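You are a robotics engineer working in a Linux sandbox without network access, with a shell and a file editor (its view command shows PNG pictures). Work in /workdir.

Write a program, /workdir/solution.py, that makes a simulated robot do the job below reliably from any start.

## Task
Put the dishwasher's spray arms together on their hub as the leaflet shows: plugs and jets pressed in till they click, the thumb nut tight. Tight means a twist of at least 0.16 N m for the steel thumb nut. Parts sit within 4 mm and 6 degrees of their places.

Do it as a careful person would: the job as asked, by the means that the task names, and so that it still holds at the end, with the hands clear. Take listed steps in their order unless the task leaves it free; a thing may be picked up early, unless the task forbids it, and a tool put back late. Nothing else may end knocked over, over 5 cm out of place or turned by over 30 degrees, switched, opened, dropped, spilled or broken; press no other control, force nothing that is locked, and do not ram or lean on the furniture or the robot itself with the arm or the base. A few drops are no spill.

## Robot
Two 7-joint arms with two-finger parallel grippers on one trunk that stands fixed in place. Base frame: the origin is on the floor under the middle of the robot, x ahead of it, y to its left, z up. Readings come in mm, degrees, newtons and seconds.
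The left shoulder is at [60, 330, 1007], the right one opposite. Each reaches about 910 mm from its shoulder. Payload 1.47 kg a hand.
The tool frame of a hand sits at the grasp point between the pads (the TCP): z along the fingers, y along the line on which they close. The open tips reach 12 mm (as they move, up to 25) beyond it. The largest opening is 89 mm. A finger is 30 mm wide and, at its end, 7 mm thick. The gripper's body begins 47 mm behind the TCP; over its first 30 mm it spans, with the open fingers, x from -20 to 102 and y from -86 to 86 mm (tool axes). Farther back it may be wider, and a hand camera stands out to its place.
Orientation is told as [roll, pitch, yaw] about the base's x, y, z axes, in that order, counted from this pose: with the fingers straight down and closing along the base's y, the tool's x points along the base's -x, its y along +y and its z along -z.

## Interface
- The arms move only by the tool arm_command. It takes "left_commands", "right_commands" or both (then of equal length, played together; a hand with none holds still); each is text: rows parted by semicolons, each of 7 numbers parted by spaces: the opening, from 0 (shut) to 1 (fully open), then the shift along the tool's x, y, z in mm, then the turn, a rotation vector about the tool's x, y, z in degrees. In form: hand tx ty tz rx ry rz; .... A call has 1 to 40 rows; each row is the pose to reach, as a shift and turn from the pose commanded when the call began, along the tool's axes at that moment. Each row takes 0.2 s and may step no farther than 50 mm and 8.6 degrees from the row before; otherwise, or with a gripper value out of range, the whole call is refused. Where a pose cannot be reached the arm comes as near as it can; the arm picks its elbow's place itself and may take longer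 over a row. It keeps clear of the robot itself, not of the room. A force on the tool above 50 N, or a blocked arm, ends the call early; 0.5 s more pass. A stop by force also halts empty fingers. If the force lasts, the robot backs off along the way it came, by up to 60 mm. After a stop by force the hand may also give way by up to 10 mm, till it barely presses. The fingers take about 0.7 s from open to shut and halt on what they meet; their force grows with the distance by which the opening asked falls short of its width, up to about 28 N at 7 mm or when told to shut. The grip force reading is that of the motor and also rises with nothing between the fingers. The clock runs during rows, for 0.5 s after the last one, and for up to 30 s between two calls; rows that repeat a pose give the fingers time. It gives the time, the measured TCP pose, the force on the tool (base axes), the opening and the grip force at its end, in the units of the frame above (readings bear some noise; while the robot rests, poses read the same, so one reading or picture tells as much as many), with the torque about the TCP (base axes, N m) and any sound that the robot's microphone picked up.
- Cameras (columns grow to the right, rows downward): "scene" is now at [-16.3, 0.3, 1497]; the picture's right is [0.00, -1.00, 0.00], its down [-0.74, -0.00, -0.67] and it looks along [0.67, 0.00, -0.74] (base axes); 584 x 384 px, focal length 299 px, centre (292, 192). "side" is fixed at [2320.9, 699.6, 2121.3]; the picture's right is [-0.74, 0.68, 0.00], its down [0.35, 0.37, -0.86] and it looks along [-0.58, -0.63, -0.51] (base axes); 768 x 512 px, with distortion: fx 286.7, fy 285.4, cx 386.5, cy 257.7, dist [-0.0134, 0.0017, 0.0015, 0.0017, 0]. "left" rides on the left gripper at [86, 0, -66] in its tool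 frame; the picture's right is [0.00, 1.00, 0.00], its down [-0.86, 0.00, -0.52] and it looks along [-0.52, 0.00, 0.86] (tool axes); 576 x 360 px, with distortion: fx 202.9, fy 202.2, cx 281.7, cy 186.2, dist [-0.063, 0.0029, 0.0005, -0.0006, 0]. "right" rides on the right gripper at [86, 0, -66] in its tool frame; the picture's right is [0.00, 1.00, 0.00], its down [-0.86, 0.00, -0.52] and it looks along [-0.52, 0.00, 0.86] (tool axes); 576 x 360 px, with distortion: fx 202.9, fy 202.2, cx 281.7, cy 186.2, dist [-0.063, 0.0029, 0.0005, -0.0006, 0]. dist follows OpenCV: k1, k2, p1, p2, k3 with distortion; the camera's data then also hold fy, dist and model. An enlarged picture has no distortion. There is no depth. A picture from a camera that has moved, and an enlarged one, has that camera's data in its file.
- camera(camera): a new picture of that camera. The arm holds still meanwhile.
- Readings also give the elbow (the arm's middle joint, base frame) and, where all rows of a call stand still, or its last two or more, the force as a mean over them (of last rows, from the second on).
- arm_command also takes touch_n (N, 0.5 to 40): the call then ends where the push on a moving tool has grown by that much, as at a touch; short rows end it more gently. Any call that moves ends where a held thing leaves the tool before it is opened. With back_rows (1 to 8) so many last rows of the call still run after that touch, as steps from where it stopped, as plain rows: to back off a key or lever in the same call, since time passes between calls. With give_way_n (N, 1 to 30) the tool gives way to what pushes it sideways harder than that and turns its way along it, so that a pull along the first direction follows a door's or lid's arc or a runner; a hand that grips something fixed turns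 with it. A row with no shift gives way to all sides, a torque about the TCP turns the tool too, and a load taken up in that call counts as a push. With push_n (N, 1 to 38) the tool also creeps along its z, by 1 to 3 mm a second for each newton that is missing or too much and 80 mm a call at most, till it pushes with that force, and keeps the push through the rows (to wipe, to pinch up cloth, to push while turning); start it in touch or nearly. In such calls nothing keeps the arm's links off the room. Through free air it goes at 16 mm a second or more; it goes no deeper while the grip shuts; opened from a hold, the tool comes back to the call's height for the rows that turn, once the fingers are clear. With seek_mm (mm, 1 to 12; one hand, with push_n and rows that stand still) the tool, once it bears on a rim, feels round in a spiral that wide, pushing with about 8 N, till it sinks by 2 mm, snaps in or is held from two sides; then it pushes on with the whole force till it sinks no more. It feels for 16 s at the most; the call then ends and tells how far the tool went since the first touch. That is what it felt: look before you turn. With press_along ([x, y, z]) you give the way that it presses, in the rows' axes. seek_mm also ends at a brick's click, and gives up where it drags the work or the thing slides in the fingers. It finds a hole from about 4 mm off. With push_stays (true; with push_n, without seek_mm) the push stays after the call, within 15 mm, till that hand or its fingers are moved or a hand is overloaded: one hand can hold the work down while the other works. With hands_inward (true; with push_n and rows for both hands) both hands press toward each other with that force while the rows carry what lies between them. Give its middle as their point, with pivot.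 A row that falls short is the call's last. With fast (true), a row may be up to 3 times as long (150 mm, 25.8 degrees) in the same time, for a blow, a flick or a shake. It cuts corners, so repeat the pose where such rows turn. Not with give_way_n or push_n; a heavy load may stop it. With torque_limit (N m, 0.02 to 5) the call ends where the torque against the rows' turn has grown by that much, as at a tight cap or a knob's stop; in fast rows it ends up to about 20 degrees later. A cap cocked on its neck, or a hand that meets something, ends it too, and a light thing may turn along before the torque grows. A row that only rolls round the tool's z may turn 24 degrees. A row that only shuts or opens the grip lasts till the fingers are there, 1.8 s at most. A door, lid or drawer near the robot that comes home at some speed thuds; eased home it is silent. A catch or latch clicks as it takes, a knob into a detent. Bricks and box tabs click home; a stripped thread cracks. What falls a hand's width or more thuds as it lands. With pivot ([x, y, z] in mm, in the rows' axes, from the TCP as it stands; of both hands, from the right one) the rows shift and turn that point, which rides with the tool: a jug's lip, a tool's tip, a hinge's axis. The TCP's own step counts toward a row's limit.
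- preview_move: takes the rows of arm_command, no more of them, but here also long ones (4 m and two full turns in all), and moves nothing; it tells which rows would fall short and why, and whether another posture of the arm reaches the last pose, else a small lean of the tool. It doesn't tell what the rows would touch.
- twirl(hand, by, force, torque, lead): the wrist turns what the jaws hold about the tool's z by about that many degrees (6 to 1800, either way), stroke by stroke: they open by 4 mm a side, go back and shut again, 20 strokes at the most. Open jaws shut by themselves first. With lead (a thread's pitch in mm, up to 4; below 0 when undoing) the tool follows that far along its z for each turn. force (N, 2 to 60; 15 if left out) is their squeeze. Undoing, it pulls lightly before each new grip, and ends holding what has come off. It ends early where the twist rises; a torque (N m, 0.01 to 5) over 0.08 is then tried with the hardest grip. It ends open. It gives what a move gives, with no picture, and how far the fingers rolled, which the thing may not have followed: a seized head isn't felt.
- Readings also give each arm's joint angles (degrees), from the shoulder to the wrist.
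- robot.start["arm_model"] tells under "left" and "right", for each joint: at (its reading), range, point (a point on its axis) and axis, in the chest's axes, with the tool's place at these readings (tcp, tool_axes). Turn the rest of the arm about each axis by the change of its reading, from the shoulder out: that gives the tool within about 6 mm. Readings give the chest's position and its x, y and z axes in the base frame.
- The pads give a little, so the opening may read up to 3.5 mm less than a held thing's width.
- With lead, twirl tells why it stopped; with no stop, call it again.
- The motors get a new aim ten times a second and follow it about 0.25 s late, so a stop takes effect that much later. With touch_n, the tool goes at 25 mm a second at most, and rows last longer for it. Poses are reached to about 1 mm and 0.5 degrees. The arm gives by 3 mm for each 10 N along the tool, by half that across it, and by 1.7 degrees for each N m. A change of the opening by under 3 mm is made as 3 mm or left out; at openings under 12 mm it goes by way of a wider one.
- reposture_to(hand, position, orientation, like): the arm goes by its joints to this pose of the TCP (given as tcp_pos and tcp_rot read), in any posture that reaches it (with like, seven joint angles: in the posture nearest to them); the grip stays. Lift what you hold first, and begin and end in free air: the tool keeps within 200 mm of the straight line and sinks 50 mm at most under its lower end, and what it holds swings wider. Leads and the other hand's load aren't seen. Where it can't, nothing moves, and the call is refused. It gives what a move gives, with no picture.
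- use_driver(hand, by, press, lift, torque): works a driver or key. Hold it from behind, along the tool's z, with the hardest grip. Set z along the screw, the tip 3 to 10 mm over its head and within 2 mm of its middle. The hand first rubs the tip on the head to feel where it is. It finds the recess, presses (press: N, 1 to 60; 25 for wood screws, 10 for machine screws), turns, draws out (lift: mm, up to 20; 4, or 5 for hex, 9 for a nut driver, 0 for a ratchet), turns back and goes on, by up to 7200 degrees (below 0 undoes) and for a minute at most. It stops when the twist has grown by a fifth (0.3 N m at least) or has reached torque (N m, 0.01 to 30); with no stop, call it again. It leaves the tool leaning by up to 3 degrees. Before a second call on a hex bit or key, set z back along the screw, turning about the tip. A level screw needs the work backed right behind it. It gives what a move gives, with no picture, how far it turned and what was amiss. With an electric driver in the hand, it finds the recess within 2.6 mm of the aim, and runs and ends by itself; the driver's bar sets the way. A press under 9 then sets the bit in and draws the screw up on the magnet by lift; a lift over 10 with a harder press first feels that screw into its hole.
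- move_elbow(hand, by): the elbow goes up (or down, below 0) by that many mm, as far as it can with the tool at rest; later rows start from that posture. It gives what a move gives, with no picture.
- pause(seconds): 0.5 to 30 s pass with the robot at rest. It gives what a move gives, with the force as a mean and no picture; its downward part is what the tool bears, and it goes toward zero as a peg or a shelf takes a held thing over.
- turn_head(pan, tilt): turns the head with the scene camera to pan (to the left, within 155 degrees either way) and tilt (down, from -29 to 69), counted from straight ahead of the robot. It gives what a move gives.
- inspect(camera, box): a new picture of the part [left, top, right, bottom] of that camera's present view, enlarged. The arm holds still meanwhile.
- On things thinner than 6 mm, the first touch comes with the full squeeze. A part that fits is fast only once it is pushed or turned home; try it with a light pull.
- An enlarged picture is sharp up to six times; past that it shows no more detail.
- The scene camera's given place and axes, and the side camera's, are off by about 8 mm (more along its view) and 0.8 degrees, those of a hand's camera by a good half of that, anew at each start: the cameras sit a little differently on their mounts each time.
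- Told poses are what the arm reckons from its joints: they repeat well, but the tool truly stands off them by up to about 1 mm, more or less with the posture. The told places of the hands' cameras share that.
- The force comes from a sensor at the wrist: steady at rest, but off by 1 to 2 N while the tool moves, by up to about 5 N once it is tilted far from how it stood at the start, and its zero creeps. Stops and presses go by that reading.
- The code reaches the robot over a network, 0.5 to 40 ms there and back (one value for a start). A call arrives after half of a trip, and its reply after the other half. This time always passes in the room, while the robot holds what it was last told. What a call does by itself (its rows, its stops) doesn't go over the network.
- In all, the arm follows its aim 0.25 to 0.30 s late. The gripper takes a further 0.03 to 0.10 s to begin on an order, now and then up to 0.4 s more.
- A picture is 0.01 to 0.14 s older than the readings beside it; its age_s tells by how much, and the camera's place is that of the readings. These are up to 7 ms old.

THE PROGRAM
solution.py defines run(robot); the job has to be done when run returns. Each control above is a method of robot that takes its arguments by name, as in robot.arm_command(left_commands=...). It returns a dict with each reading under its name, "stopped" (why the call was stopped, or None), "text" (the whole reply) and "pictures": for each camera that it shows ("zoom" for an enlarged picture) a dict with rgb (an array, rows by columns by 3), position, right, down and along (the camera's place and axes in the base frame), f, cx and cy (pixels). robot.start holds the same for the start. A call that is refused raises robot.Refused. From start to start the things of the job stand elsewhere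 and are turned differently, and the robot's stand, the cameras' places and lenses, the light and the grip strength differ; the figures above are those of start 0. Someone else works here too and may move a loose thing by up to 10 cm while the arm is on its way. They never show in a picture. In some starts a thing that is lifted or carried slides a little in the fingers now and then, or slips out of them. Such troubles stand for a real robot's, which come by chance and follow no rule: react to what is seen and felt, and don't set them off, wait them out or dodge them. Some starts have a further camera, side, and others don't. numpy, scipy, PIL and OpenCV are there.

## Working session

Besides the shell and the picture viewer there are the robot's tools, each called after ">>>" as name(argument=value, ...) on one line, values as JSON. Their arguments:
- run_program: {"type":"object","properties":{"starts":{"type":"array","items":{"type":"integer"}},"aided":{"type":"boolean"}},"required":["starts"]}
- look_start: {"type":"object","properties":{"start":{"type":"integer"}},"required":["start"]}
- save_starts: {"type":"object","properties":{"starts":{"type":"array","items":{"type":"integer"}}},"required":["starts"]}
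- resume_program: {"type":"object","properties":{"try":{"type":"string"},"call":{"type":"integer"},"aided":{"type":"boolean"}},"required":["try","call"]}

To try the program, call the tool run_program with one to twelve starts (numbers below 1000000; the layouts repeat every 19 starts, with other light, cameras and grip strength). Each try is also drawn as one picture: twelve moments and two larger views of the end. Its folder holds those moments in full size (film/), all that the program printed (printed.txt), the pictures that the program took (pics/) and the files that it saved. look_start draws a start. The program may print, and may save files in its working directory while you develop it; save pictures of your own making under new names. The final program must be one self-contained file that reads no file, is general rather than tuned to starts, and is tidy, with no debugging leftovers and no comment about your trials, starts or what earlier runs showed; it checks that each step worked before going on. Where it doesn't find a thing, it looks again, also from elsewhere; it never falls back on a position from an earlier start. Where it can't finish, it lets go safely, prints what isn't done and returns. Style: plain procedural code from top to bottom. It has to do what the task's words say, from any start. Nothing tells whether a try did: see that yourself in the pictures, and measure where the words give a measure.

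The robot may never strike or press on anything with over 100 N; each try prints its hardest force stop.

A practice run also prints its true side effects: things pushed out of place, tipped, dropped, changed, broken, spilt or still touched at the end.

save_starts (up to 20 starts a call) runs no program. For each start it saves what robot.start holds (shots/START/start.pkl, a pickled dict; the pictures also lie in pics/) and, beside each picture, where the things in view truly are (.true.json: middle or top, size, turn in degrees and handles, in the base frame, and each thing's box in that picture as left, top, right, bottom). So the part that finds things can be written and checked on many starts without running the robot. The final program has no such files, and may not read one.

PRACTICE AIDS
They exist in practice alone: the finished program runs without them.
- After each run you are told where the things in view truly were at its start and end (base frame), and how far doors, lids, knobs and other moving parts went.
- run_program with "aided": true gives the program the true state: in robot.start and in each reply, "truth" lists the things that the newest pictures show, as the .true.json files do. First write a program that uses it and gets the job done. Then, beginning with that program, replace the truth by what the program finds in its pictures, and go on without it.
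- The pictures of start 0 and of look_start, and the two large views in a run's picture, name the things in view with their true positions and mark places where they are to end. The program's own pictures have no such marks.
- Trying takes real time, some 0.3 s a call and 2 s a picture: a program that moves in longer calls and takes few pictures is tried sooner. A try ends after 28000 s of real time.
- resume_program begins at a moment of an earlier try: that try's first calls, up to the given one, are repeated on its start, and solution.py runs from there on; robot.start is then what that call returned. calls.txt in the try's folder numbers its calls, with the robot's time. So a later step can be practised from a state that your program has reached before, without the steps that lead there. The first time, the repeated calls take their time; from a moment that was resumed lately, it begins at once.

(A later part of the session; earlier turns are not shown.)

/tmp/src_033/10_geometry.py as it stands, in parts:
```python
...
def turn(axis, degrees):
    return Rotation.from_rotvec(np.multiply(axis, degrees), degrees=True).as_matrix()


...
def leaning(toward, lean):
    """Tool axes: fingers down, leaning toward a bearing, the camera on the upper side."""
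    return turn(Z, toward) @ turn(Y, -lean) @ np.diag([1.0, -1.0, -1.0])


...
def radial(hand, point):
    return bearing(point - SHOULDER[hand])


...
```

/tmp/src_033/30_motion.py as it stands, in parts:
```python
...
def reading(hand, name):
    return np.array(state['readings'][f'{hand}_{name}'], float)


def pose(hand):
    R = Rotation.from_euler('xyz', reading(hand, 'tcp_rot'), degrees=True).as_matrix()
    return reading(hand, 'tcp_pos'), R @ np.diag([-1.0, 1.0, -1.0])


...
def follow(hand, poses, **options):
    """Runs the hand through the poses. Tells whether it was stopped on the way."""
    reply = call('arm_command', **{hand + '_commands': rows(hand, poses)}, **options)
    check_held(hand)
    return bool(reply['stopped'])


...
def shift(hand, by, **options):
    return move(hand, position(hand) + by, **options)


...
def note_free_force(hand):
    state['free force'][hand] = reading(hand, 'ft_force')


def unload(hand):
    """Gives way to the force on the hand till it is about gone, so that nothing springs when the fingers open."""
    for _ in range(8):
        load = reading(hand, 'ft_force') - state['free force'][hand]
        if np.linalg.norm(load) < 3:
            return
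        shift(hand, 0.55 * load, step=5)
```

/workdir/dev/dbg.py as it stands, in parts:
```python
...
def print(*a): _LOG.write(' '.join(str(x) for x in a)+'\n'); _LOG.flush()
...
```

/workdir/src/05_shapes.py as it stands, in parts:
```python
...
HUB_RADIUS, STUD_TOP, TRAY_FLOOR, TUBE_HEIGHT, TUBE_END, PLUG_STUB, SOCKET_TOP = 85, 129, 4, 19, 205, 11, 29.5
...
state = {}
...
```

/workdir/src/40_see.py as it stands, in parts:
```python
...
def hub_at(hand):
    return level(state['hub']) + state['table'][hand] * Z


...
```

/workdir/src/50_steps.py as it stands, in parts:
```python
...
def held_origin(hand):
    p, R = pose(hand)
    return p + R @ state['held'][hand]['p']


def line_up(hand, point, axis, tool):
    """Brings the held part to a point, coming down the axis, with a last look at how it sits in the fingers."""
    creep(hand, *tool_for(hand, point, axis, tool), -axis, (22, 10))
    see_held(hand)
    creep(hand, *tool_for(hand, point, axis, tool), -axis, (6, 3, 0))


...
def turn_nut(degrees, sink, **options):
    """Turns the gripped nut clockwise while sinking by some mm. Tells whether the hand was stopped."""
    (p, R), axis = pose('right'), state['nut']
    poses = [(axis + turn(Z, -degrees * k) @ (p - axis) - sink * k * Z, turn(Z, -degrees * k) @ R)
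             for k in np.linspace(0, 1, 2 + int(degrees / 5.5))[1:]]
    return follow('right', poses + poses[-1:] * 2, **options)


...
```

```bash
cd /workdir && cat src/00_head.py src/30_motion.py
```

```text
"""Puts the dishwasher's spray arms together on their hub.

In the leaflet's order: bearing ring, thick arm, its two plugs, thin arm, its four jets (blue outside, yellow
inside), thumb nut. Every part is found by fitting its shape to pictures from the hands' cameras. Each step is
checked by sight, force or sound, and tried again if it did not work.

Units: mm, degrees, N and N m, in the base frame. A pose is a position p and a matrix R of axes.
"""
import cv2
import numpy as np
from scipy.optimize import least_squares
from scipy.spatial.transform import Rotation

X, Y, Z = np.eye(3)


# ---------------------------------------------------------------- moving

def call(control, **arguments):
    """Works one of the robot's controls, keeps its readings and counts the clicks heard."""
    reply = getattr(state['robot'], control)(**arguments)
    state['readings'].update(reply)
    for remark in reply['text'].lower().splitlines():
        if remark.startswith('heard'):
            state['clicks'] += remark.count('snap') + remark.count('click')
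    return reply


def reading(hand, name):
    return np.array(state['readings'][f'{hand}_{name}'], float)


def pose(hand):
    R = Rotation.from_euler('xyz', reading(hand, 'tcp_rot'), degrees=True).as_matrix()
    return reading(hand, 'tcp_pos'), R @ np.diag([-1.0, 1.0, -1.0])


def position(hand):
    return reading(hand, 'tcp_pos')


def rows(hand, poses):
    p0, R0 = pose(hand)
    opening = min(state['opening'][hand] / 88.8, 1.0)
    return '; '.join(' '.join(f'{v:.3f}' for v in (opening, *(p - p0) @ R0, *rotvec(R0.T @ R))) for p, R in poses)


def line(hand, p, R, step, hold):
    """Evenly spaced poses from where the hand is to p and R."""
    p0, R0 = pose(hand)
    swing = np.zeros(3) if R is None else rotvec(R @ R0.T)
    count = int(np.clip(np.ceil(max(np.linalg.norm(p - p0) / step, np.linalg.norm(swing) / 7)), 1, 40 - hold))
    return [(p0 + (p - p0) * k / count, turn(swing, k / count) @ R0) for k in [*range(1, count + 1)] + [count] * hold]


def follow(hand, poses, **options):
    """Runs the hand through the poses. Tells whether it was stopped on the way."""
    reply = call('arm_command', **{hand + '_commands': rows(hand, poses)}, **options)
    check_held(hand)
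    return bool(reply['stopped'])


def both_follow(paths, **options):
    call('arm_command', **{hand + '_commands': rows(hand, paths[hand]) for hand in HANDS}, **options)


def check_held(hand):
    held = state['held'][hand]
    if held and reading(hand, 'gripper_width') < 0.6 * WIDTH[held['name']]:
        state['held'][hand] = None
        raise Trouble(f"the {held['name']} slipped out of the fingers")


def move(hand, p, R=None, step=30, hold=1, **options):
    return follow(hand, line(hand, p, R, step, hold), **options)


def shift(hand, by, **options):
    return move(hand, position(hand) + by, **options)


def set_fingers(hand, opening):
    state['opening'][hand] = opening
    if opening:
        state['held'][hand] = None
    follow(hand, [pose(hand)])
    return reading(hand, 'gripper_width')


def reposture(hand, p, R):
    """Goes to a pose by the joints, in the posture with the elbow up and the wrist unwound.

    Long straight moves would wind the arm up, where they pass near a singular posture."""
    angles = Rotation.from_matrix(R @ np.diag([-1.0, 1.0, -1.0])).as_euler('xyz', degrees=True)
    toward = radial(hand, p - WRIST * R[:, 2])
    like = [-SIDE[hand] * toward, 20, 0, 110, 0, 25, SIDE[hand] * np.clip(wrap(bearing(R[:, 0]) - toward), -170, 170)]
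    for _ in range(2):
        try:
            call('reposture_to', hand=hand, position=p.tolist(), orientation=angles.tolist(), like=like)
            break
        except state['robot'].Refused:
            call('move_elbow', hand=hand, by=120)
    else:
        move(hand, p, R)
    check_held(hand)


def arrive(hand, p, R, step=30):
    """A straight move that has to get there."""
    move(hand, p, R, step)
    if np.linalg.norm(position(hand) - p) > 3:
        move(hand, p, R, step)
    if np.linalg.norm(position(hand) - p) > 6 or np.linalg.norm(rotvec(R @ pose(hand)[1].T)) > 4:
        raise Trouble(f'the {hand} hand did not get to where it was sent')


def rise(hand):
    """Lifts the hand to a height at which it and its load clear all that is on the table."""
    lack = state['table'][hand] + CLEAR - position(hand)[2]
    if lack > 8:
        shift(hand, lack * Z, step=20, hold=0)


def cross(hand, p, R):
    """Rises and crosses the table by the joints, in legs so short that their arcs stay near the straight line."""
    rise(hand)
    p0, R0 = pose(hand)
    swing = rotvec(R @ R0.T)
    legs = 1 + int((np.linalg.norm(p - p0) + 3 * np.linalg.norm(swing)) / 350)
    for k in range(1, legs + 1):
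        reposture(hand, p0 + (p - p0) * k / legs, turn(swing, k / legs) @ R0)


def travel(hand, p, R, opening=None):
    """Goes to a pose by way of the clear height."""
    if np.linalg.norm(level(p - position(hand))) > 40 or np.linalg.norm(rotvec(R @ pose(hand)[1].T)) > 25:
        cross(hand, p + max(state['table'][hand] + CLEAR - p[2], 0) * Z, R)
    if np.linalg.norm(p - position(hand)) > 50:
        reposture(hand, p, R)
    state['opening'][hand] = opening or state['opening'][hand]
    arrive(hand, p, R)


def park(hand):
    """Takes the hand out of the way, to its own side."""
    p, R = np.array([470.0, 430.0 * SIDE[hand], 980.0]), leaning(10 * SIDE[hand], 15)
    if np.linalg.norm(position(hand) - p) > 20:
        cross(hand, p, R)


def creep(hand, p, R, direction, stations):
    """Comes up to a pose along a direction, mending the sideways error at each station short of it."""
    for short in stations:
        arrive(hand, p - short * direction, R, step=15)


def note_free_force(hand):
    state['free force'][hand] = reading(hand, 'ft_force')


def unload(hand):
    """Gives way to the force on the hand till it is about gone, so that nothing springs when the fingers open."""
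    for _ in range(8):
        load = reading(hand, 'ft_force') - state['free force'][hand]
        if np.linalg.norm(load) < 3:
            return
        shift(hand, 0.55 * load, step=5)
```

```bash
cd /workdir && cat src/05_shapes.py src/10_geometry.py src/40_see.py; cat dev/res.py dev/build.sh
```

```text
def drum(low, high, radius, at=0.0):
    """An upright cylinder (foot, axis, length, radius); with no height, just a circle."""
    return at * X + low * Z, Z, high - low, radius


def tube(start, end, radius, height):
    return start * X + height * Z, X, end - start, radius


# The parts' shapes in mm. Each goes into its seat along its -z, with its origin in front.
SOCKETS = (170, -170, 80, -80)
JET = [drum(0, 9, 4), drum(9, 20, 8), drum(25, 25, 5), drum(25, 25, 1.5)]
SHAPES = {
    'hub': [drum(1, 7.5, 85), drum(11, 11, 30), drum(20, 35, 21.8), drum(35, 120, 8), drum(122.5, 122.5, 7),
            drum(122.5, 128, 4), drum(129, 129, 2.9)],
    'ring': [drum(0, 12, 19.8), drum(12, 12, 8.5)],
    'thick arm': [drum(0, 38, 23.7), drum(38, 38, 8.7), tube(-205, 205, 15.2, 19),
                  tube(-205, -205, 11.8, 19), tube(205, 205, 11.8, 19)],
    'thin arm': [drum(0, 36, 17.7), drum(36, 36, 8.7), tube(-202, 202, 6, 18)]
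                + [part for at in SOCKETS for part in (drum(20, 29.5, 8.2, at), drum(29.5, 29.5, 4.9, at))],
    'plug': [drum(0, 0, 10), drum(2, 11, 11.4), drum(11, 27, 16.8), drum(29, 29, 15)],
    'blue jet': JET,
    'yellow jet': JET,
    'nut': [drum(0, 14, 16.6), drum(17, 17, 15.95)],
}
OPEN_END = [drum(-150, 0, 15.2), drum(-15.4, -15.4, 15.2), drum(0, 0, 11.8)]
PLUGGED_END = [drum(-150, 5, 15.2), drum(1, 17, 16.8), drum(19, 19, 15)]
EMPTY_SOCKET = [drum(0, 0, 8.2), drum(0, 0, 4.9)]
FILLED_SOCKET = [drum(1, 12, 8), drum(17, 17, 5), drum(17, 17, 1.5)]
NUT_UNDERSIDE = [drum(17, 17, 10.5), drum(17, 17, 3.9)]  # boss and thread, seen when it lies upside down
HEIGHT = {'ring': 12, 'thick arm': 38, 'thin arm': 36, 'plug': 29, 'blue jet': 25, 'yellow jet': 25, 'nut': 17}
WIDTH = {'ring': 40, 'thick arm': 48, 'thin arm': 36, 'plug': 34, 'blue jet': 16, 'yellow jet': 16, 'nut': 34}
SEAT = {'ring': 35, 'thick arm': 47, 'thin arm': 85, 'nut': 122}  # undersides above the table, once mounted
GRIP_HEIGHT = {'ring': 2.5, 'thick arm': 18, 'thin arm': 16, 'blue jet': 13, 'yellow jet': 13, 'nut': 4.5}
HUB_RADIUS, STUD_TOP, TRAY_FLOOR, TUBE_HEIGHT, TUBE_END, PLUG_STUB, SOCKET_TOP = 85, 129, 4, 19, 205, 11, 29.5
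PITCH = 1.25
TIGHT = 0.16  # N m

SHOULDER = {'left': np.array([60.0, 330.0, 1007.0]), 'right': np.array([60.0, -330.0, 1007.0])}
WRIST = 247  # behind the TCP
CLEAR = 190  # the height above the table at which the hands cross it
HANDS = ('right', 'left')
SIDE = {'left': 1, 'right': -1}
OTHER = {'left': 'right', 'right': 'left'}

state = {}


class Trouble(Exception):
    """A step didn't work out; it may be tried again."""


# ---------------------------------------------------------------- geometry

def turn(axis, degrees):
    return Rotation.from_rotvec(np.multiply(axis, degrees), degrees=True).as_matrix()


def rotvec(R):
    return Rotation.from_matrix(R).as_rotvec(degrees=True)


def heading(degrees):
    return turn(Z, degrees) @ X


def bearing(vector):
    return np.degrees(np.arctan2(vector[1], vector[0]))


def wrap(degrees, period=360):
    return (degrees + period / 2) % period - period / 2


def level(vector):
    return np.array([vector[0], vector[1], 0.0])


def leaning(toward, lean):
    """Tool axes: fingers down, leaning toward a bearing, the camera on the upper side."""
    return turn(Z, toward) @ turn(Y, -lean) @ np.diag([1.0, -1.0, -1.0])


def tip_length(width):
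    """How far the fingertips reach beyond the TCP at this opening."""
    return np.sqrt(55 ** 2 - (width / 2 - 8.9) ** 2) - 30.0


def lowest_corner(R, width):
    """The lowest corner of the pads, from the TCP."""
    return R @ np.array([-15.0 if R[2, 0] > 0 else 15.0, 0.0, tip_length(width)])


def radial(hand, point):
    return bearing(point - SHOULDER[hand])


def slack(hand, p, R):
    """How many mm of reach the arm has to spare at this pose."""
    wrist = p - WRIST * R[:, 2] - SHOULDER[hand]
    along = wrist @ R[:, 2]
    return 645 - np.hypot(along, np.linalg.norm(wrist - along * R[:, 2]) - 76)


# ---------------------------------------------------------------- seeing

def note_lens(hand):
    """Keeps the hand camera's lens and its place on the tool."""
    picture = state['robot'].start['pictures'].get(hand) or call('camera', camera=hand)['pictures'][hand]
    p, R = pose(hand)
    state['lens'][hand] = {
        'eye': (np.array(picture['position']) - p) @ R,
        'axes': np.array([picture['right'], picture['down'], picture['along']]) @ R,
        'f': picture['f'], 'centre': np.array([picture['cx'], picture['cy']]),
        'k1': picture.get('dist', [0.0])[0], 'size': np.array(picture['rgb'].shape[1::-1])}


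def look(hand, at=None, half=None, into_hand=False):
    """An undistorted picture from the hand's camera: all of it, or some mm (half) round a point."""
    lens, (p, R) = state['lens'][hand], pose(hand)
    middle = extent = lens['size'] / 2
    if at is not None:
        d = lens['axes'] @ ((at - p) @ R - lens['eye'])
        flat = np.clip(d[:2] / max(d[2], 30.0), -1.6, 1.6)
        extent = extent * np.clip(half * lens['f'] / max(d[2], 30.0) / extent[1], 1 / 6, 1)
        middle = np.clip(lens['centre'] + lens['f'] * flat * (1 + lens['k1'] * flat @ flat),
                         extent, lens['size'] - extent)
    box = [int(round(v)) for v in (*(middle - extent), *(middle + extent))]
    view = make_view(call('inspect', camera=hand, box=box)['pictures']['zoom'], state['correction'][hand])
    if not into_hand:
        block_hand(view, p, R, float(reading(hand, 'gripper_width')))
        held = state['held'][hand]
        for part in placed(SHAPES[held['name']], p + R @ held['p'], R @ held['R']) if held else []:
            foot, axis, length, radius = part
            points = outline([(foot - 1.5 * axis, axis, length + 3, radius + 1.5)], view['eye'], (), 4)[0]
            block_out(view, points[(points - view['eye']) @ view['axes'][2] > 10])
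    return view


def lookouts(hand):
    """Takes the hand to one place after another from which its camera overlooks the table."""
    for x, y, z, toward in ((570, 200, 1010, 0), (640, 30, 1000, -20), (620, 380, 1000, 0), (700, 200, 980, -10)):
        travel(hand, np.array([x, y * SIDE[hand], z], float), leaning(toward * SIDE[hand], 33),
               None if state['held'][hand] else 88.8)
        yield look(hand)


def colour_mask(view, kind):
    """Where the picture shows the green of the trays, the colour of a jet or the black of a plug."""
    r, g, b = cv2.split(cv2.GaussianBlur(np.asarray(view['rgb'], np.float32), (0, 0), 1.0) + 4)
    if kind == 'tray':
        return (g > 1.25 * r) & (g > 1.1 * b)
    if kind == 'blue jet':
        return (b > 1.6 * r) & (b > 1.25 * g)
    if kind == 'yellow jet':
        return (g > 1.55 * b) & (r > 0.95 * g) & (r < 1.9 * g)
    bright = np.maximum(np.maximum(r, g), b)
    return bright < 0.62 * cv2.medianBlur(np.minimum(bright, 255).astype(np.uint8), 61)


def on_table(point):
    return 420 < point[0] < 915 and abs(point[1]) < 600


def candidates(view, name, table):
    """Places in a wide picture where the middle of a part may be, the likeliest first."""
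    found = []
    if name == 'plug' or 'jet' in name:
        mask = (colour_mask(view, name) & (view['free'] > 0)).astype(np.uint8)
        if name == 'plug':
            mask = cv2.morphologyEx(cv2.morphologyEx(mask, cv2.MORPH_CLOSE, np.ones((5, 5))),
                                    cv2.MORPH_OPEN, np.ones((6, 6)))
        _, _, stats, centres = cv2.connectedComponentsWithStats(mask)
        for area, centre in zip(stats[1:, cv2.CC_STAT_AREA], centres[1:]):
            point = sight_point(view, centre + 0.5, table + 17)
            ratio = area * pixel_size(view, point) ** 2 / (0.85 * WIDTH[name] * HEIGHT[name])
            if 0.15 < ratio < 4:
                found.append((-abs(np.log(ratio)), point))
    else:
        shape = SHAPES[name] if name == 'hub' else SHAPES[name][:2]
        foot = table + (0 if name == 'hub' else TRAY_FLOOR)
        for x in range(480, 900, 120):
            for y in range(-540, 600, 120):
                places, scores = sweep(view, shape, np.array([x, y, foot]), np.eye(3), 62.5, 2.5)
                peaks = (scores > 0.12) & (scores == cv2.dilate(scores, np.ones((11, 11))))
                found += zip(scores[peaks], places[peaks] + HEIGHT.get(name, 0) / 2 * Z)
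    chosen = []
    for _, point in sorted(found, key=lambda item: -item[0]):
        if on_table(point) and all(np.linalg.norm(point - other) > 20 for other in chosen):
            chosen.append(point)
    return chosen


def floor_under(view, point, table):
    """The height of what a part stands on: a tray's floor where green lies round it, else the table."""
    around = np.array([point + 30 * heading(a) for a in range(0, 360, 10)])
    around[:, 2] = table
    pixels = project(view, around)
    green = sample(colour_mask(view, 'tray').astype(np.float32) * view['free'], pixels).sum()
    return table + TRAY_FLOOR * (green > 0.3 * sample(view['free'], pixels).sum())


def resting_poses(name, middle, floor):
    """The ways in which a part can rest at a place: a list of poses for each."""
    half = HEIGHT[name] / 2
    ways = [(0, half + (2 if 'jet' in name else 0), [0])]
    if name == 'plug' or 'jet' in name:
        ways += [(90, WIDTH[name] / 2, range(0, 360, 15)), (180, half, [0])]
    for tilt, height, yaws in ways:
        turns = [turn(Z, yaw) @ turn(Y, tilt) for yaw in yaws]
        yield [(level(middle) + (floor + height) * Z - half * R[:, 2], R) for R in turns]


def colour_share(view, name, p, R):
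    """How much of what should be the part has its colour."""
    points = np.array([p + R @ [0, 0, h * HEIGHT[name]] for h in (0.5, 0.6, 0.7)])
    spread = np.array([a * view['axes'][0] + b * view['axes'][1] for a in (-1, 0, 1) for b in (-1, 0, 1)])
    pixels = project(view, (points[:, None] + 0.22 * WIDTH[name] * spread).reshape(-1, 3))
    return sample(colour_mask(view, name).astype(np.float32), pixels).mean()


def best_yaw(view, shape, p, yaws, screens=()):
    return likeliest(view, shape, [(p, turn(Z, yaw)) for yaw in yaws], 0, 2.5, screens)[0][1]


def examine(hand, name, middle, reach):
    """Takes a close look for a loose part round a place. Gives (quality, p, R)."""
    shape, arm = SHAPES[name], 'arm' in name
    view = look(hand, middle, WIDTH[name] * 0.7 + reach + 8)
    if not in_picture(view, np.array([middle + WIDTH[name] / 2 * heading(a) for a in range(0, 360, 45)])).all():
        return 0.0, middle, np.eye(3)
    floor = floor_under(view, middle, state['table'][hand])
    core = shape[:2] if arm else shape
    quality, p, R = best(fit(view, core, p, R, [3, 3, state['doubt'][hand], 0, 0, 8 * (len(poses) > 1)])
                         for poses in resting_poses(name, middle, floor)
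                         for p, R in likeliest(view, core, poses, reach, 1.0 if 'jet' in name else 1.5)[:10])
    if 'jet' in name and colour_share(view, name, p, R) < 0.4:
        return 0.0, p, R
    if name == 'nut' and quality > 0.3:
        boss, _, _ = best(fit(view, NUT_UNDERSIDE, q, Q, [1.5, 1.5, 2, 0, 0, 0], span=1.0) for q, Q in
                          likeliest(view, NUT_UNDERSIDE, [(p + up * Z, R) for up in (-4, 0, 4)], 3, 0.7))
        quality, state['nut upturned'] = max(quality, boss), boss > 0.38
    if arm and quality > 0.4:
        view = look(hand, p + TUBE_HEIGHT * Z, 200)
        R = best_yaw(view, shape, p, np.arange(-180, 0, 1.0))
        whole, _, R = fit(view, shape, p, R, [1.5, 1.5, 1, 0, 0, 2])
        quality = min(quality, 2 * whole)
    return quality, p, R


def middle_of(name, p, R):
    return p + HEIGHT[name] / 2 * R[:, 2]


def search(hand, name):
    """Looks the table over, from several places if need be, for a loose part. Gives its pose."""
    results = [(0.0,)]
    for view in lookouts(hand):
        for guess in candidates(view, name, state['table'][hand])[:4]:
            results.append(examine(hand, name, guess, 14))
            if results[-1][0] > (0.56 if name == 'plug' or 'jet' in name else 0.46):
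                return results[-1][1:]
    if best(results)[0] > 0.4:
        return best(results)[1:]
    raise Trouble(f'no {name} was found')


def find_table(hand, name):
    """A first measure of the table's height, from how large a part of known size looks."""
    for view in lookouts(hand):
        results = [(0.0,)]
        for guess in candidates(view, name, state['table'][hand])[:3]:
            close, ray = look(hand, guess, 60), (guess - view['eye']) / (guess[2] - view['eye'][2])
            poses = [(guess + ray * up - HEIGHT[name] / 2 * Z, np.eye(3)) for up in range(-60, 61, 6)]
            results += [fit(close, SHAPES[name][:2], p, R, [4, 4, 8, 0, 0, 0])
                        for p, R in likeliest(close, SHAPES[name][:2], poses, 12, 1.5)[:2]]
        if best(results)[0] > 0.5:
            return best(results)[1]
    raise Trouble(f'no {name} was found')


def calibrate(hand, name):
    """Views one part from several sides, to learn how the camera really sits and how high the table is."""
    park(OTHER[hand])
    state['correction'][hand] = np.zeros(6)
    p = find_table(hand, name)
    top, lens, sightings = HEIGHT[name] * Z, state['lens'][hand], []
    circles = [drum(0, 0, part[3]) for part in SHAPES[name][:2]]
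    point, toward = p + top, radial(hand, p)
    for yaw, lean, roll, distance in ((0, 22, 0, 280), (0, 12, 35, 210), (0, -14, 0, 210), (0, 12, -35, 210),
                                      (-60, 15, 0, 200), (0, 22, 0, 200), (60, 15, 0, 200)):
        R = turn(Z, toward + yaw) @ turn(X, roll) @ leaning(0, lean)
        move(hand, point - R @ (distance * lens['axes'][2] + lens['eye']), R, hold=2)
        view = look(hand, point, 42)
        ray = view['axes'][2]
        found, _ = likeliest(view, circles, [(point + ray * d, np.eye(3)) for d in (-10, 0, 10)], 18, 1.5)[0]
        quality, found, _ = fit(view, circles, found, np.eye(3), [6, 6, 8, 0, 0, 0])
        if quality > 0.5:
            sightings.append((view['eye'], view['axes'], found))
    if len(sightings) < 6:
        raise Trouble(f'the {name} was lost from sight')
    correction, point, misfit = solve_mount(sightings)
    if misfit > 1.5:
        raise Trouble(f'the views of the {name} do not agree')
    state['correction'][hand], state['doubt'][hand] = correction, 1.0
    state['table'][hand] = point[2] - HEIGHT[name] - TRAY_FLOOR


def hub_at(hand):
    return level(state['hub']) + state['table'][hand] * Z


def see_hub(hand, near=None, reach=30):
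    """Measures where the hub stands and how its arms are turned. Tells whether it was seen."""
    p = hub_at(hand) if near is None else near
    core = list(SHAPES['hub'])
    for name in state['mounted']:
        core += placed(SHAPES[name][:2], SEAT[name] * Z, np.eye(3))
    view = look(hand, p + 70 * Z, 125 + reach)
    p, _ = likeliest(view, core, [(p, np.eye(3))], reach, 2.0)[0]
    quality, p, _ = fit(view, core, p, np.eye(3), [3, 3, 1, 0, 0, 0])
    if quality < 0.3:
        return False
    top = [part for part in core if part[0][2] + part[2] > 80]
    quality, p, _ = fit(look(hand, p + 120 * Z, 35), top, p, np.eye(3), [1.5, 1.5, 0.7, 0, 0, 0], span=1.5)
    if quality < 0.3:
        return False
    state['hub'] = p
    return True


def see_arms(hand):
    """Measures how the arms on the hub are turned."""
    if 'thick arm' not in state['mounted']:
        return
    hub = hub_at(hand)
    view = look(hand, hub + 90 * Z, 220)
    screens = placed(SHAPES['hub'], hub, np.eye(3))
    for name in ('thin arm', 'thick arm'):
        if name in state['mounted']:
            p, known = hub + SEAT[name] * Z, state['yaw'][name]
            R = best_yaw(view, SHAPES[name], p, known + np.arange(-90, 90, 1.0), screens)
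            _, _, R = fit(view, SHAPES[name], p, R, [1, 1, 1, 0, 0, 1.5], screens)
            state['yaw'][name] = wrap(bearing(R[:, 0]) + 60, 180) - 60
            screens = screens + placed(SHAPES[name], p, R)


def search_hub(hand):
    """Looks the table over for the hub. Gives the wide picture in which it was found."""
    for view in lookouts(hand):
        for guess in candidates(view, 'hub', state['table'][hand])[:3]:
            if see_hub(hand, guess, 10):
                return view
    raise Trouble('the hub was not found')


def see_held(hand):
    """Measures how the part sits in the fingers."""
    held, (p, R) = state['held'][hand], pose(hand)
    name = held['name']
    shape, middle = SHAPES[name], p + R @ middle_of(name, held['p'], held['R'])
    view = look(hand, middle, WIDTH[name] * 0.7 + 18, into_hand=True)
    across = np.cross(R[:, 1], middle - view['eye'])
    plane = across / np.linalg.norm(across), 0.15 * R[:, 1]
    expected = p + R @ held['p']
    poses = [(expected + slid * R[:, 2], R @ held['R']) for slid in (0, 5, 10)]
    fits = [fit(view, shape, q, Q, [2, 1, 2, 0, 2, 0], frame=R, span=1.5)
            for q, Q in likeliest(view, shape, poses, 12, 1.0, plane=plane)]
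    quality, q, Q = max(fits, key=lambda result: result[0] - 0.022 * np.linalg.norm(result[1] - expected))
    if quality < 0.25:
        raise Trouble(f'the {name} could not be made out in the fingers')
    held['p'], held['R'] = (q - p) @ R, R.T @ Q
"""res.py RUN CALL codefile : builds a solution.py that resumes with the program's state at that call"""
import sys,glob,pickle,base64,subprocess
run,n,code=sys.argv[1],int(sys.argv[2]),open(sys.argv[3]).read()
d=glob.glob(f'/workdir/runs/{run}*')[0]
R=[r for r in pickle.load(open(d+'/rec.pkl','rb')) if r['n']<=n]
st=R[-1]['state']
src=f'''
import base64 as _b64
def _run(robot):
    fresh_state(robot)
    state.update(_pk.loads(_b64.b64decode({base64.b64encode(pickle.dumps(st))!r})))
    _D['n']={n}
    call('pause',seconds=0.5)
    for h in ('left','right'):
        state['opening'][h]=0 if state['held'][h] else float(reading(h,'gripper_width'))
'''+''.join('    '+l+'\n' for l in code.split('\n'))
open('/tmp/extra.py','w').write(src)
subprocess.run(['/workdir/dev/build.sh','/tmp/extra.py']); print('state from call',R[-1]['n'],R[-1]['tag'],d)
#!/bin/bash
cd /workdir; if [ "$1" = final ]; then cat src/*.py > solution.py; else cat src/*.py dev/dbg.py $1 > solution.py; fi; python3 -m py_compile solution.py
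```

```bash
cd /workdir && ls runs/057_start794621 runs/055_start794621; sed -n '495,520p' runs/057_start794621/calls.txt | cut -c1-260; J=0 dev/L.sh 057_start794621 505 520 | cut -c1-260 | head -60; cat dev/L.sh
```

```text
runs/055_start794621:
calls.txt
film
film.png
pics
printed.txt
solution.py

runs/057_start794621:
calls.txt
film
film.png
log.txt
pics
printed.txt
rec.pkl
solution.py
495 573.0 s arm_command
496 574.0 s arm_command
497 575.7 s arm_command
498 575.7 s inspect
499 577.7 s arm_command
500 579.2 s reposture_to
501 580.7 s reposture_to
502 581.6 s arm_command
503 581.6 s inspect
504 581.7 s inspect
505 583.3 s arm_command
506 584.2 s arm_command
507 584.2 s inspect
508 585.2 s arm_command
509 586.1 s arm_command
510 587.0 s arm_command
511 588.2 s arm_command
512 591.8 s arm_command
513 592.7 s arm_command
514 596.0 s arm_command
515 597.4 s arm_command
516 601.4 s arm_command
517 602.3 s arm_command
518 605.6 s arm_command
519 607.0 s arm_command
520 611.0 s arm_command
  #505 r p=737.7 83.4 922.6 r=0.1 39.4 -118.3 F=0.3 -0.3 0.3 w=33.6 j=16 50 19 67 16 33 -48  
  #506 r p=738.5 81.5 911.1 r=-0.4 39.7 -118.7 F=0.2 -0.2 0.1 w=33.6 j=16 51 19 67 16 32 -49  
> 129 see_held right q=[0.59, 0.63, 0.7] nut mid=[-10.8   0.1  21.3] pitch=40.2 err=[-0.  -0.8 -2.2] tyaw=36.0 tilt=0
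  #508 r p=739.9 83.9 907.5 r=-0.1 40.1 -118.4 F=0.1 -0.1 0.3 w=33.6 j=16 52 20 67 16 31 -50  
  #509 r p=738.8 83 903.9 r=0.3 40.5 -118.7 F=0.1 -0.1 0.4 w=33.6 j=16 52 20 69 16 29 -50  
  #510 r p=739.3 83.2 901.7 r=-0.1 40.1 -118.4 F=0.3 -0.2 0.3 w=33.6 j=16 52 20 68 16 30 -50  
  #511 r p=739 83.3 899 r=0 40.1 -118.4 F=0 0 1 w=33.6 j=16 52 20 68 16 30 -50  STOP3 force on the tool changed
  #512 r p=735.9 89.9 898.6 r=-0.1 40.1 171.8 F=-1.5 2.2 1.5 w=33.6 j=60 62 -43 60 10 39 48  
  #513 r p=736.6 89 896.9 r=-0.1 40.1 171.8 F=-0.3 0.7 -0.2 w=48.0 j=60 62 -43 60 10 38 48  
  #514 r p=740.5 83 900 r=0.6 39.8 -108.4 F=0.3 -0.1 1.1 w=48.0 j=13 56 23 60 16 39 -59  
  #515 r p=740 83.1 900.3 r=0.2 39.7 -108.6 F=0.6 0.2 1.3 w=33.2 j=13 56 23 60 16 40 -59  
  #516 r p=735.7 89.9 900.1 r=0.1 39.6 171.5 F=-1.2 3.6 0 w=33.2 j=60 62 -43 59 10 40 48  
  #517 r p=736.5 88.6 900.1 r=0.1 39.6 171.5 F=-0.5 0.7 0 w=48.4 j=60 62 -43 59 10 40 48  
  #518 r p=740.1 83.6 899.5 r=0.1 40.3 -108.7 F=0.5 -0.1 1.3 w=48.4 j=12 57 26 60 13 39 -58  
  #519 r p=740.1 83.5 899.6 r=0.1 40.3 -108.7 F=0.6 -0.1 1.5 w=34.0 j=12 57 26 60 13 39 -58  
  #520 r p=736.2 89.8 899.1 r=0.2 40.5 171.7 F=1.6 4.9 -0.1 w=34.0 j=61 63 -44 60 10 39 48  
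#!/bin/bash
# L.sh run from to [width]: calls from..to, short form
d=$(ls -d /workdir/runs/$1* | head -1); awk -v a=$2 -v b=$3 '{ if ($1 ~ /^#/) n=substr($1,2)+0; if (n>=a && n<=b) print }' $d/log.txt | sed -E 's/ t=[0-9.]+//; s/stopped in row ([0-9]+) \([a-z ]+\): the (force on the tool changed|torque grew).*/STOP\1 \2/' | ( [ -z "$T" ] && sed -E 's/ T=[^w]* w=/ w=/' || cat ) | ( [ -z "$J" ] && sed -E 's/ j=[-0-9 ]*/ /' || cat ) | cut -c1-${4:-170}
```

```bash
cd /workdir && cat > /tmp/c.py <<'EOF'
tool = leaning(radial('right', state['hub']) + 30, 40)
top = hub_at('right') + STUD_TOP * Z
for off in ([0,0,0],[2.5,0,0],[0,2.5,0],[-2.5,0,0],[0,-2.5,0],[1.5,0,0],[0,1.5,0],[-1.5,0,0],[0,-1.5,0],[0,0,0]):
    off = np.array(off, float)
    line_up('right', top + 3 * Z + off, Z, tool)
    note_free_force('right')
    t = shift('right', -12 * Z, step=1.5, touch_n=3)
    state['nut'] = held_origin('right')
    z0 = state['nut'][2] - top[2]
    turn_nut(70, 2.0)
    z1 = held_origin('right')[2] - top[2]
    F1 = reading('right','ft_force')
    c = shift('right', 9 * Z, step=1.5, touch_n=5)
    z2 = held_origin('right')[2] - top[2]
    print('EXP', off, 'touch', t, round(z0,1), 'turn', round(z1,1), F1, 'pull', c, round(z2,1), reading('right','ft_force'), flush=True)
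    if c:
        unload('right')
        turn_nut(-100, -0.4)
        c = shift('right', 9 * Z, step=1.5, touch_n=5)
        print('   undo: pull', c, round(held_origin('right')[2] - top[2],1), reading('right','ft_force'), flush=True)
        if c:
            break
    shift('right', 15 * Z)
EOF
python3 dev/res.py 057_start794621 507 /tmp/c.py
```

```text
state from call 507 see_held /workdir/runs/057_start794621
```

>>> resume_program(try="057_start794621", call=507, aided=true)

```text
start 794621: the program ran to its end; ended at 596 s after 10 calls; force stops 0; side effects: sa nut is still touched; picture: runs/058_start794621/film.png
truly, at the start (base frame, mm): spray arm hub middle [761.0, 236.0, 805.0], turned -90.0 degrees; bearing ring middle [601.0, -70.0, 750.0], turned -7.0 degrees; thick wash arm middle [606.0, 275.0, 763.0], turned -88.0 degrees; thin rinse arm middle [536.0, 273.0, 762.0], turned -88.0 degrees; end plug middle [662.0, -79.0, 761.0], turned -7.0 degrees; end plug middle [654.0, -148.0, 761.0], turned 173.0 degrees; blue rinse jet middle [725.0, -86.0, 758.0], turned -7.0 degrees; blue rinse jet middle [771.0, -162.0, 758.0], turned -7.0 degrees; yellow rinse jet middle [717.0, -156.0, 758.0], turned -7.0 degrees; yellow rinse jet middle [779.0, -93.0, 758.0], turned -7.0 degrees; steel thumb nut middle [592.0, -143.0, 753.0], turned -7.0 degrees; spray arm tray middle [572.0, 274.0, 747.0], turned -88.0 degrees
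truly, at the end (base frame, mm): spray arm hub middle [742.0, 89.0, 805.0], turned -88.0 degrees; bearing ring middle [742.0, 88.0, 781.0], turned 0.0 degrees; thick wash arm middle [742.0, 89.0, 806.0], turned -58.0 degrees; thin rinse arm middle [742.0, 89.0, 843.0], turned -54.0 degrees; end plug middle [631.0, 265.0, 806.0], turned -148.0 degrees; end plug middle [854.0, -88.0, 806.0], turned 32.0 degrees; blue rinse jet middle [842.0, -48.0, 859.0], turned -5.0 degrees; blue rinse jet middle [642.0, 226.0, 859.0], turned 28.0 degrees; yellow rinse jet middle [695.0, 154.0, 859.0], turned 21.0 degrees; yellow rinse jet middle [789.0, 24.0, 859.0], turned 4.0 degrees; steel thumb nut middle [742.0, 89.0, 877.0], turned -24.0 degrees; jet tray middle [692.0, -118.0, 747.0], turned -97.0 degrees; spray arm tray middle [572.0, 274.0, 747.0], turned -88.0 degrees; leaflet middle [1018.0, 233.0, 873.0], turned -97.0 degrees
```

```bash
cd /workdir && cat runs/058_start794621/printed.txt | tail -20; dev/L.sh 058_start794621 500 530
```

```text
  #509 r p=738.6 83 922 r=0 39.4 -118.4 F=0.1 0 0.5 w=33.6 
  #510 r p=738.1 82.8 911.9 r=0.4 39.8 -118.6 F=0.1 0.1 0.2 w=33.6 
> 0 see_held right q=[0.61, 0.7, 0.64] nut mid=[-10.7  -0.   21.3] pitch=40.1 err=[-0.2 -0.5 -1.3] tyaw=36.0 tilt=0
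  #512 r p=739.8 83.3 907.4 r=-0.1 40.1 -118.5 F=-0.1 0.1 0.7 w=33.6 
  #513 r p=738.9 82.8 904.5 r=0.3 39.9 -118.2 F=0 -0.1 0.8 w=33.6 
  #514 r p=739.4 83.9 899.3 r=-0.1 39.9 -118.5 F=-0.3 0.9 -1.7 w=33.6 
  #515 r p=739.4 83.8 898.9 r=-0.2 40 -118.6 F=-2.7 0 0.9 w=32.8 STOP4 force on the tool changed
  #516 r p=735.9 89.8 898.1 r=-0.4 40.1 171.5 F=-1.7 2.5 0.5 w=32.8 
  #517 r p=735.9 89.8 898.2 r=-0.4 39.9 171.5 F=-1.1 3.1 -0.3 w=32.8 STOP6 force on the tool changed
Traceback (most recent call last):
  File "solution.py", line 1530, in run
    try: _run(robot)
         ~~~~^^^^^^^
  File "solution.py", line 1556, in _run
    print('EXP', off, 'touch', t, round(z0,1), 'turn', round(z1,1), F1, 'pull', c, round(z2,1), reading('right','ft_force'), flush=True)
    ~~~~~^^^^^^^^^^^^^^^^^^^^^^^^^^^^^^^^^^^^^^^^^^^^^^^^^^^^^^^^^^^^^^^^^^^^^^^^^^^^^^^^^^^^^^^^^^^^^^^^^^^^^^^^^^^^^^^^^^^^^^^^^^^^^^^
TypeError: print() got an unexpected keyword argument 'flush'

== end # 517 cpu 1
```

```bash
cd /workdir && sed -i 's/, flush=True//' /tmp/c.py && python3 dev/res.py 057_start794621 507 /tmp/c.py
```

```text
state from call 507 see_held /workdir/runs/057_start794621
```

>>> resume_program(try="057_start794621", call=507, aided=true)

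```text
start 794621: the program ran to its end; ended at 600 s after 14 calls; force stops 0; side effects: sa nut is still touched; picture: runs/059_start794621/film.png
truly, at the start (base frame, mm): spray arm hub middle [761.0, 236.0, 805.0], turned -90.0 degrees; bearing ring middle [601.0, -70.0, 750.0], turned -7.0 degrees; thick wash arm middle [606.0, 275.0, 763.0], turned -88.0 degrees; thin rinse arm middle [536.0, 273.0, 762.0], turned -88.0 degrees; end plug middle [662.0, -79.0, 761.0], turned -7.0 degrees; end plug middle [654.0, -148.0, 761.0], turned 173.0 degrees; blue rinse jet middle [725.0, -86.0, 758.0], turned -7.0 degrees; blue rinse jet middle [771.0, -162.0, 758.0], turned -7.0 degrees; yellow rinse jet middle [717.0, -156.0, 758.0], turned -7.0 degrees; yellow rinse jet middle [779.0, -93.0, 758.0], turned -7.0 degrees; steel thumb nut middle [592.0, -143.0, 753.0], turned -7.0 degrees; spray arm tray middle [572.0, 274.0, 747.0], turned -88.0 degrees
truly, at the end (base frame, mm): spray arm hub middle [742.0, 89.0, 805.0], turned -88.0 degrees; thick wash arm middle [742.0, 89.0, 806.0], turned -57.0 degrees; thin rinse arm middle [742.0, 88.0, 843.0], turned -58.0 degrees; end plug middle [629.0, 265.0, 806.0], turned -147.0 degrees; end plug middle [855.0, -86.0, 806.0], turned 33.0 degrees; blue rinse jet middle [832.0, -56.0, 859.0], turned -9.0 degrees; blue rinse jet middle [652.0, 233.0, 859.0], turned 24.0 degrees; yellow rinse jet middle [700.0, 156.0, 859.0], turned 17.0 degrees; yellow rinse jet middle [785.0, 21.0, 859.0], turned 0.0 degrees; steel thumb nut middle [742.0, 89.0, 877.0], turned -32.0 degrees; jet tray middle [692.0, -118.0, 747.0], turned -97.0 degrees; spray arm tray middle [572.0, 274.0, 747.0], turned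 -88.0 degrees; leaflet middle [1018.0, 233.0, 873.0], turned -97.0 degrees
```

```bash
cd /workdir && cat runs/059_start794621/printed.txt | tail -20; T=1 dev/L.sh 059_start794621 500 530 220
```

```text
  #509 r p=738.5 83.1 922.2 r=0 39.4 -118.4 F=0.1 -0.1 0.3 T=-0.11 0.08 -0.02 w=33.6 
  #510 r p=738.1 82.8 911.7 r=0.4 39.8 -118.6 F=-0.1 -0.1 0.4 T=-0.12 0.04 -0.03 w=33.6 
> 0 see_held right q=[0.61, 0.68, 0.65] nut mid=[-10.7   0.1  21.3] pitch=40.5 err=[-0.1 -0.6 -1.5] tyaw=36.0 tilt=0
  #512 r p=739.6 83.3 906.9 r=0.3 40.5 -118.2 F=0 0 0.6 T=-0.15 0.07 -0.02 w=33.6 
  #513 r p=738.8 82.8 904.1 r=0.3 40.5 -118.2 F=0.1 -0.2 0.3 T=-0.11 0.08 0 w=33.6 
  #514 r p=739.4 83.1 900.7 r=-0.7 40.5 -118.8 F=0.3 0.2 0.5 T=-0.12 0.13 0.03 w=33.6 
  #515 r p=739.3 83.4 898.9 r=-0.6 40.4 -118.8 F=-0.1 0.1 1 T=-0.11 0.08 0.03 w=33.6 STOP3 force on the tool changed
  #516 r p=735.7 89.5 898.8 r=-0.6 40.4 171.2 F=-1.3 4 1.3 T=-0.06 -0.02 -0.03 w=33.6 
  #517 r p=735.7 89.5 898.8 r=-0.6 40.4 171.2 F=-0.7 4.5 0.3 T=-0.05 -0.04 -0.03 w=33.6 STOP5 force on the tool changed
EXP [0. 0. 0.] touch True 0.7 turn 0.6 [-1.3  4.   1.3] pull True 0.6 [-0.7  4.5  0.3]
  #518 r p=735.7 89.6 898.8 r=-0.6 40.6 170.8 F=-3.2 1.3 1.2 T=-0.11 0.05 -0.05 w=33.6 
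  #519 r p=735.6 89.5 898.7 r=-0.7 40.8 170.8 F=3.6 3.1 -1.2 T=-0.12 -0.06 -0.08 w=33.6 
  #520 r p=735.6 89.6 898.7 r=-0.6 40.8 170.8 F=-2.4 -1.8 1.2 T=-0.13 -0.04 -0.06 w=33.6 
  #521 r p=735.6 89.6 898.7 r=-0.6 40.8 170.8 F=1 -1.6 0.6 T=-0.16 -0.07 -0.1 w=33.6 
Traceback (most recent call last):
  File "solution.py", line 1530, in run
    try: _run(robot)
         ~~~~^^^^^^^
  File "solution.py", line 1559, in _run
    turn_nut(-100, -0.4)
    ~~~~~~~~^^^^^^^^^^^^
  File "solution.py", line 1273, in turn_nut
    for k in np.linspace(0, 1, 2 + int(degrees / 5.5))[1:]]
             ~~~~~~~~~~~^^^^^^^^^^^^^^^^^^^^^^^^^^^^^^
ValueError: Number of samples, -16, must be non-negative.

== end # 521 cpu 1
```

```bash
cd /workdir && cat > /tmp/c.py <<'EOF'
def tn(degrees, sink):
    (p, R), axis = pose('right'), state['nut']
    poses = [(axis + turn(Z, -degrees * k) @ (p - axis) - sink * k * Z, turn(Z, -degrees * k) @ R)
             for k in np.linspace(0, 1, 2 + int(abs(degrees) / 5.5))[1:]]
    return follow('right', poses + poses[-1:] * 2)
tool = leaning(radial('right', state['hub']) + 30, 40)
top = hub_at('right') + STUD_TOP * Z
for off in ([0,0,0],[2.5,0,0],[0,2.5,0],[-2.5,0,0],[0,-2.5,0],[1.5,0,0],[0,1.5,0],[-1.5,0,0],[0,-1.5,0],[0,0,0]):
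    off = np.array(off, float)
    line_up('right', top + 3 * Z + off, Z, tool)
    note_free_force('right')
    t = shift('right', -12 * Z, step=1.5, touch_n=3)
    state['nut'] = held_origin('right')
    z0 = state['nut'] - top
    tn(70, 2.0)
    z1 = held_origin('right')[2] - top[2]
    F1 = reading('right','ft_force')
    c = shift('right', 9 * Z, step=1.5, touch_n=5)
    z2 = held_origin('right')[2] - top[2]
    print('EXP', off, 'touch', t, np.round(z0,1), 'turn', round(z1,1), F1, 'pull', c, round(z2,1), reading('right','ft_force'))
    if c:
        tn(-110, -1.0)
        c = shift('right', 9 * Z, step=1.5, touch_n=8)
        print('   undo: pull', c, round(held_origin('right')[2] - top[2],1), reading('right','ft_force'))
        if c:
            break
    shift('right', 15 * Z)
EOF
python3 dev/res.py 057_start794621 507 /tmp/c.py
```

```text
state from call 507 see_held /workdir/runs/057_start794621
```

>>> resume_program(try="057_start794621", call=507, aided=true)

```text
start 794621: the program ran to its end; ended at 607 s after 14 calls; force stops 0; side effects: sa nut is still touched; picture: runs/060_start794621/film.png
truly, at the start (base frame, mm): spray arm hub middle [761.0, 236.0, 805.0], turned -90.0 degrees; bearing ring middle [601.0, -70.0, 750.0], turned -7.0 degrees; thick wash arm middle [606.0, 275.0, 763.0], turned -88.0 degrees; thin rinse arm middle [536.0, 273.0, 762.0], turned -88.0 degrees; end plug middle [662.0, -79.0, 761.0], turned -7.0 degrees; end plug middle [654.0, -148.0, 761.0], turned 173.0 degrees; blue rinse jet middle [725.0, -86.0, 758.0], turned -7.0 degrees; blue rinse jet middle [771.0, -162.0, 758.0], turned -7.0 degrees; yellow rinse jet middle [717.0, -156.0, 758.0], turned -7.0 degrees; yellow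 rinse jet middle [779.0, -93.0, 758.0], turned -7.0 degrees; steel thumb nut middle [592.0, -143.0, 753.0], turned -7.0 degrees; spray arm tray middle [572.0, 274.0, 747.0], turned -88.0 degrees
truly, at the end (base frame, mm): spray arm hub middle [742.0, 89.0, 805.0], turned -88.0 degrees; thick wash arm middle [742.0, 89.0, 806.0], turned -57.0 degrees; thin rinse arm middle [743.0, 89.0, 843.0], turned -58.0 degrees; end plug middle [629.0, 265.0, 806.0], turned -147.0 degrees; end plug middle [855.0, -86.0, 806.0], turned 33.0 degrees; blue rinse jet middle [652.0, 233.0, 859.0], turned 24.0 degrees; yellow rinse jet middle [700.0, 157.0, 859.0], turned 17.0 degrees; yellow rinse jet middle [785.0, 21.0, 859.0], turned 0.0 degrees; steel thumb nut middle [746.0, 90.0, 902.0], turned 53.0 degrees; jet tray middle [692.0, -118.0, 747.0], turned -97.0 degrees; spray arm tray middle [572.0, 274.0, 747.0], turned -88.0 degrees; leaflet middle [1018.0, 233.0, 873.0], turned -97.0 degrees
```

```bash
cd /workdir && T=1 dev/L.sh 060_start794621 500 530 220
```

```text
  #509 r p=738.5 83.1 922.2 r=0 39.4 -118.4 F=0.1 -0.1 0.3 T=-0.11 0.08 -0.02 w=33.6 
  #510 r p=738.1 82.8 911.7 r=0.4 39.8 -118.6 F=-0.1 -0.1 0.4 T=-0.12 0.04 -0.03 w=33.6 
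> 0 see_held right q=[0.61, 0.68, 0.65] nut mid=[-10.7   0.1  21.3] pitch=40.5 err=[-0.1 -0.6 -1.5] tyaw=36.0 tilt=0
  #512 r p=739.7 83.3 906.8 r=0.3 40.5 -118.2 F=0.1 0 0.5 T=-0.14 0.08 -0.01 w=33.6 
  #513 r p=739.4 83.1 904 r=0.3 40.5 -118.2 F=0.2 -0.1 0.5 T=-0.12 0.08 0 w=33.6 
  #514 r p=739.7 83.1 901.6 r=-0.6 40.4 -118.8 F=0.3 -0.1 0.3 T=-0.11 0.1 0.01 w=33.6 
  #515 r p=739 83.5 899.1 r=-0.6 40.4 -118.8 F=0.2 0 1.2 T=-0.13 0.09 0.02 w=33.6 STOP3 force on the tool changed
  #516 r p=735.6 89.5 898.8 r=-0.7 40.6 171 F=1.7 5.3 0.2 T=-0.06 -0.06 0.01 w=33.6 
  #517 r p=735.7 89.5 898.8 r=-0.7 40.5 170.9 F=-0.5 3.5 0.2 T=-0.03 -0.04 0 w=33.6 STOP6 force on the tool changed
EXP [0. 0. 0.] touch True [-0.5  0.6  0.9] turn 0.6 [1.7 5.3 0.2] pull True 0.6 [-0.5  3.5  0.2]
  #518 r p=741.6 82.2 899.4 r=-0.3 40.5 -93.3 F=5.6 5.8 3.1 T=0.05 -0.08 -0.04 w=33.6 right hand out of reach, approached as far as the arm can: row 19 (row 19: the arm is stretched; short by 1.0 mm and 4.0 degrees)
  #519 r p=739.4 80.8 907.9 r=-0.5 40.3 -93.4 F=0.3 -0.7 0.5 T=-0.07 0.03 0.02 w=33.6 
   undo: pull False 9.7 [ 0.3 -0.7  0.5]
  #520 r p=739 80.6 922.7 r=-0.3 40.4 -93.4 F=0.6 -0.2 0.3 T=-0.12 0.08 0.02 w=33.6 
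  #521 r p=744.4 83.1 923.1 r=-0.7 40.3 -104.3 F=0.1 -0.3 0.5 T=-0.12 0.04 0.01 w=33.6 right hand out of reach, approached as far as the arm can: row 3 (row 3: joint 4 at its end (1 is at the shoulder); short by 1.0 mm a
Traceback (most recent call last):
  File "solution.py", line 1530, in run
    try: _run(robot)
         ~~~~^^^^^^^
  File "solution.py", line 1551, in _run
    line_up('right', top + 3 * Z + off, Z, tool)
    ~~~~~~~^^^^^^^^^^^^^^^^^^^^^^^^^^^^^^^^^^^^^
  File "solution.py", line 848, in line_up
    creep(hand, *tool_for(hand, point, axis, tool), -axis, (22, 10))
    ~~~~~^^^^^^^^^^^^^^^^^^^^^^^^^^^^^^^^^^^^^^^^^^^^^^^^^^^^^^^^^^^
  File "solution.py", line 1523, in creep
    _D['pokes']=_D.get('pokes',0)+1 if st==(3,0) else 0; _creep(h,p,R,d,st)
                                                         ~~~~~~^^^^^^^^^^^^
  File "solution.py", line 472, in creep
    arrive(hand, p - short * direction, R, step=15)
    ~~~~~~^^^^^^^^^^^^^^^^^^^^^^^^^^^^^^^^^^^^^^^^^
  File "solution.py", line 432, in arrive
    raise Trouble(f'the {hand} hand did not get to where it was sent')
<run_path>.Trouble: the right hand did not get to where it was sent

== end # 521 cpu 1
```

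```bash
cd /workdir && cat > /tmp/c.py <<'EOF'
def tn(degrees, sink):
    (p, R), axis = pose('right'), state['nut']
    poses = [(axis + turn(Z, -degrees * k) @ (p - axis) - sink * k * Z, turn(Z, -degrees * k) @ R)
             for k in np.linspace(0, 1, 2 + int(abs(degrees) / 5.5))[1:]]
    return follow('right', poses + poses[-1:] * 2)
tool = leaning(radial('right', state['hub']) + 10, 40)
top = hub_at('right') + STUD_TOP * Z
for off in ([2.5,0,0],[0,2.5,0],[-2.5,0,0],[0,-2.5,0],[1.5,0,0],[0,1.5,0],[-1.5,0,0],[0,-1.5,0],[3.5,0,0],[0,3.5,0],[-3.5,0,0],[0,-3.5,0],[0,0,0]):
    off = np.array(off, float)
    line_up('right', top + 3 * Z + off, Z, tool)
    note_free_force('right')
    t = shift('right', -12 * Z, step=1.5, touch_n=3)
    state['nut'] = held_origin('right')
    z0 = state['nut'] - top
    tn(70, 2.0)
    z1 = held_origin('right')[2] - top[2]
    F1 = reading('right','ft_force')
    c = shift('right', 9 * Z, step=1.5, touch_n=5)
    z2 = held_origin('right')[2] - top[2]
    print('EXP', off, 'touch', t, np.round(z0,1), 'turn', round(z1,1), F1, 'pull', c, round(z2,1), reading('right','ft_force'))
    if c:
        tn(-92, -1.0)
        c = shift('right', 9 * Z, step=1.5, touch_n=8)
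        print('   undo: pull', c, round(held_origin('right')[2] - top[2],1), reading('right','ft_force'))
        if c:
            break
    shift('right', 15 * Z)
EOF
python3 dev/res.py 057_start794621 507 /tmp/c.py
```

```text
state from call 507 see_held /workdir/runs/057_start794621
```

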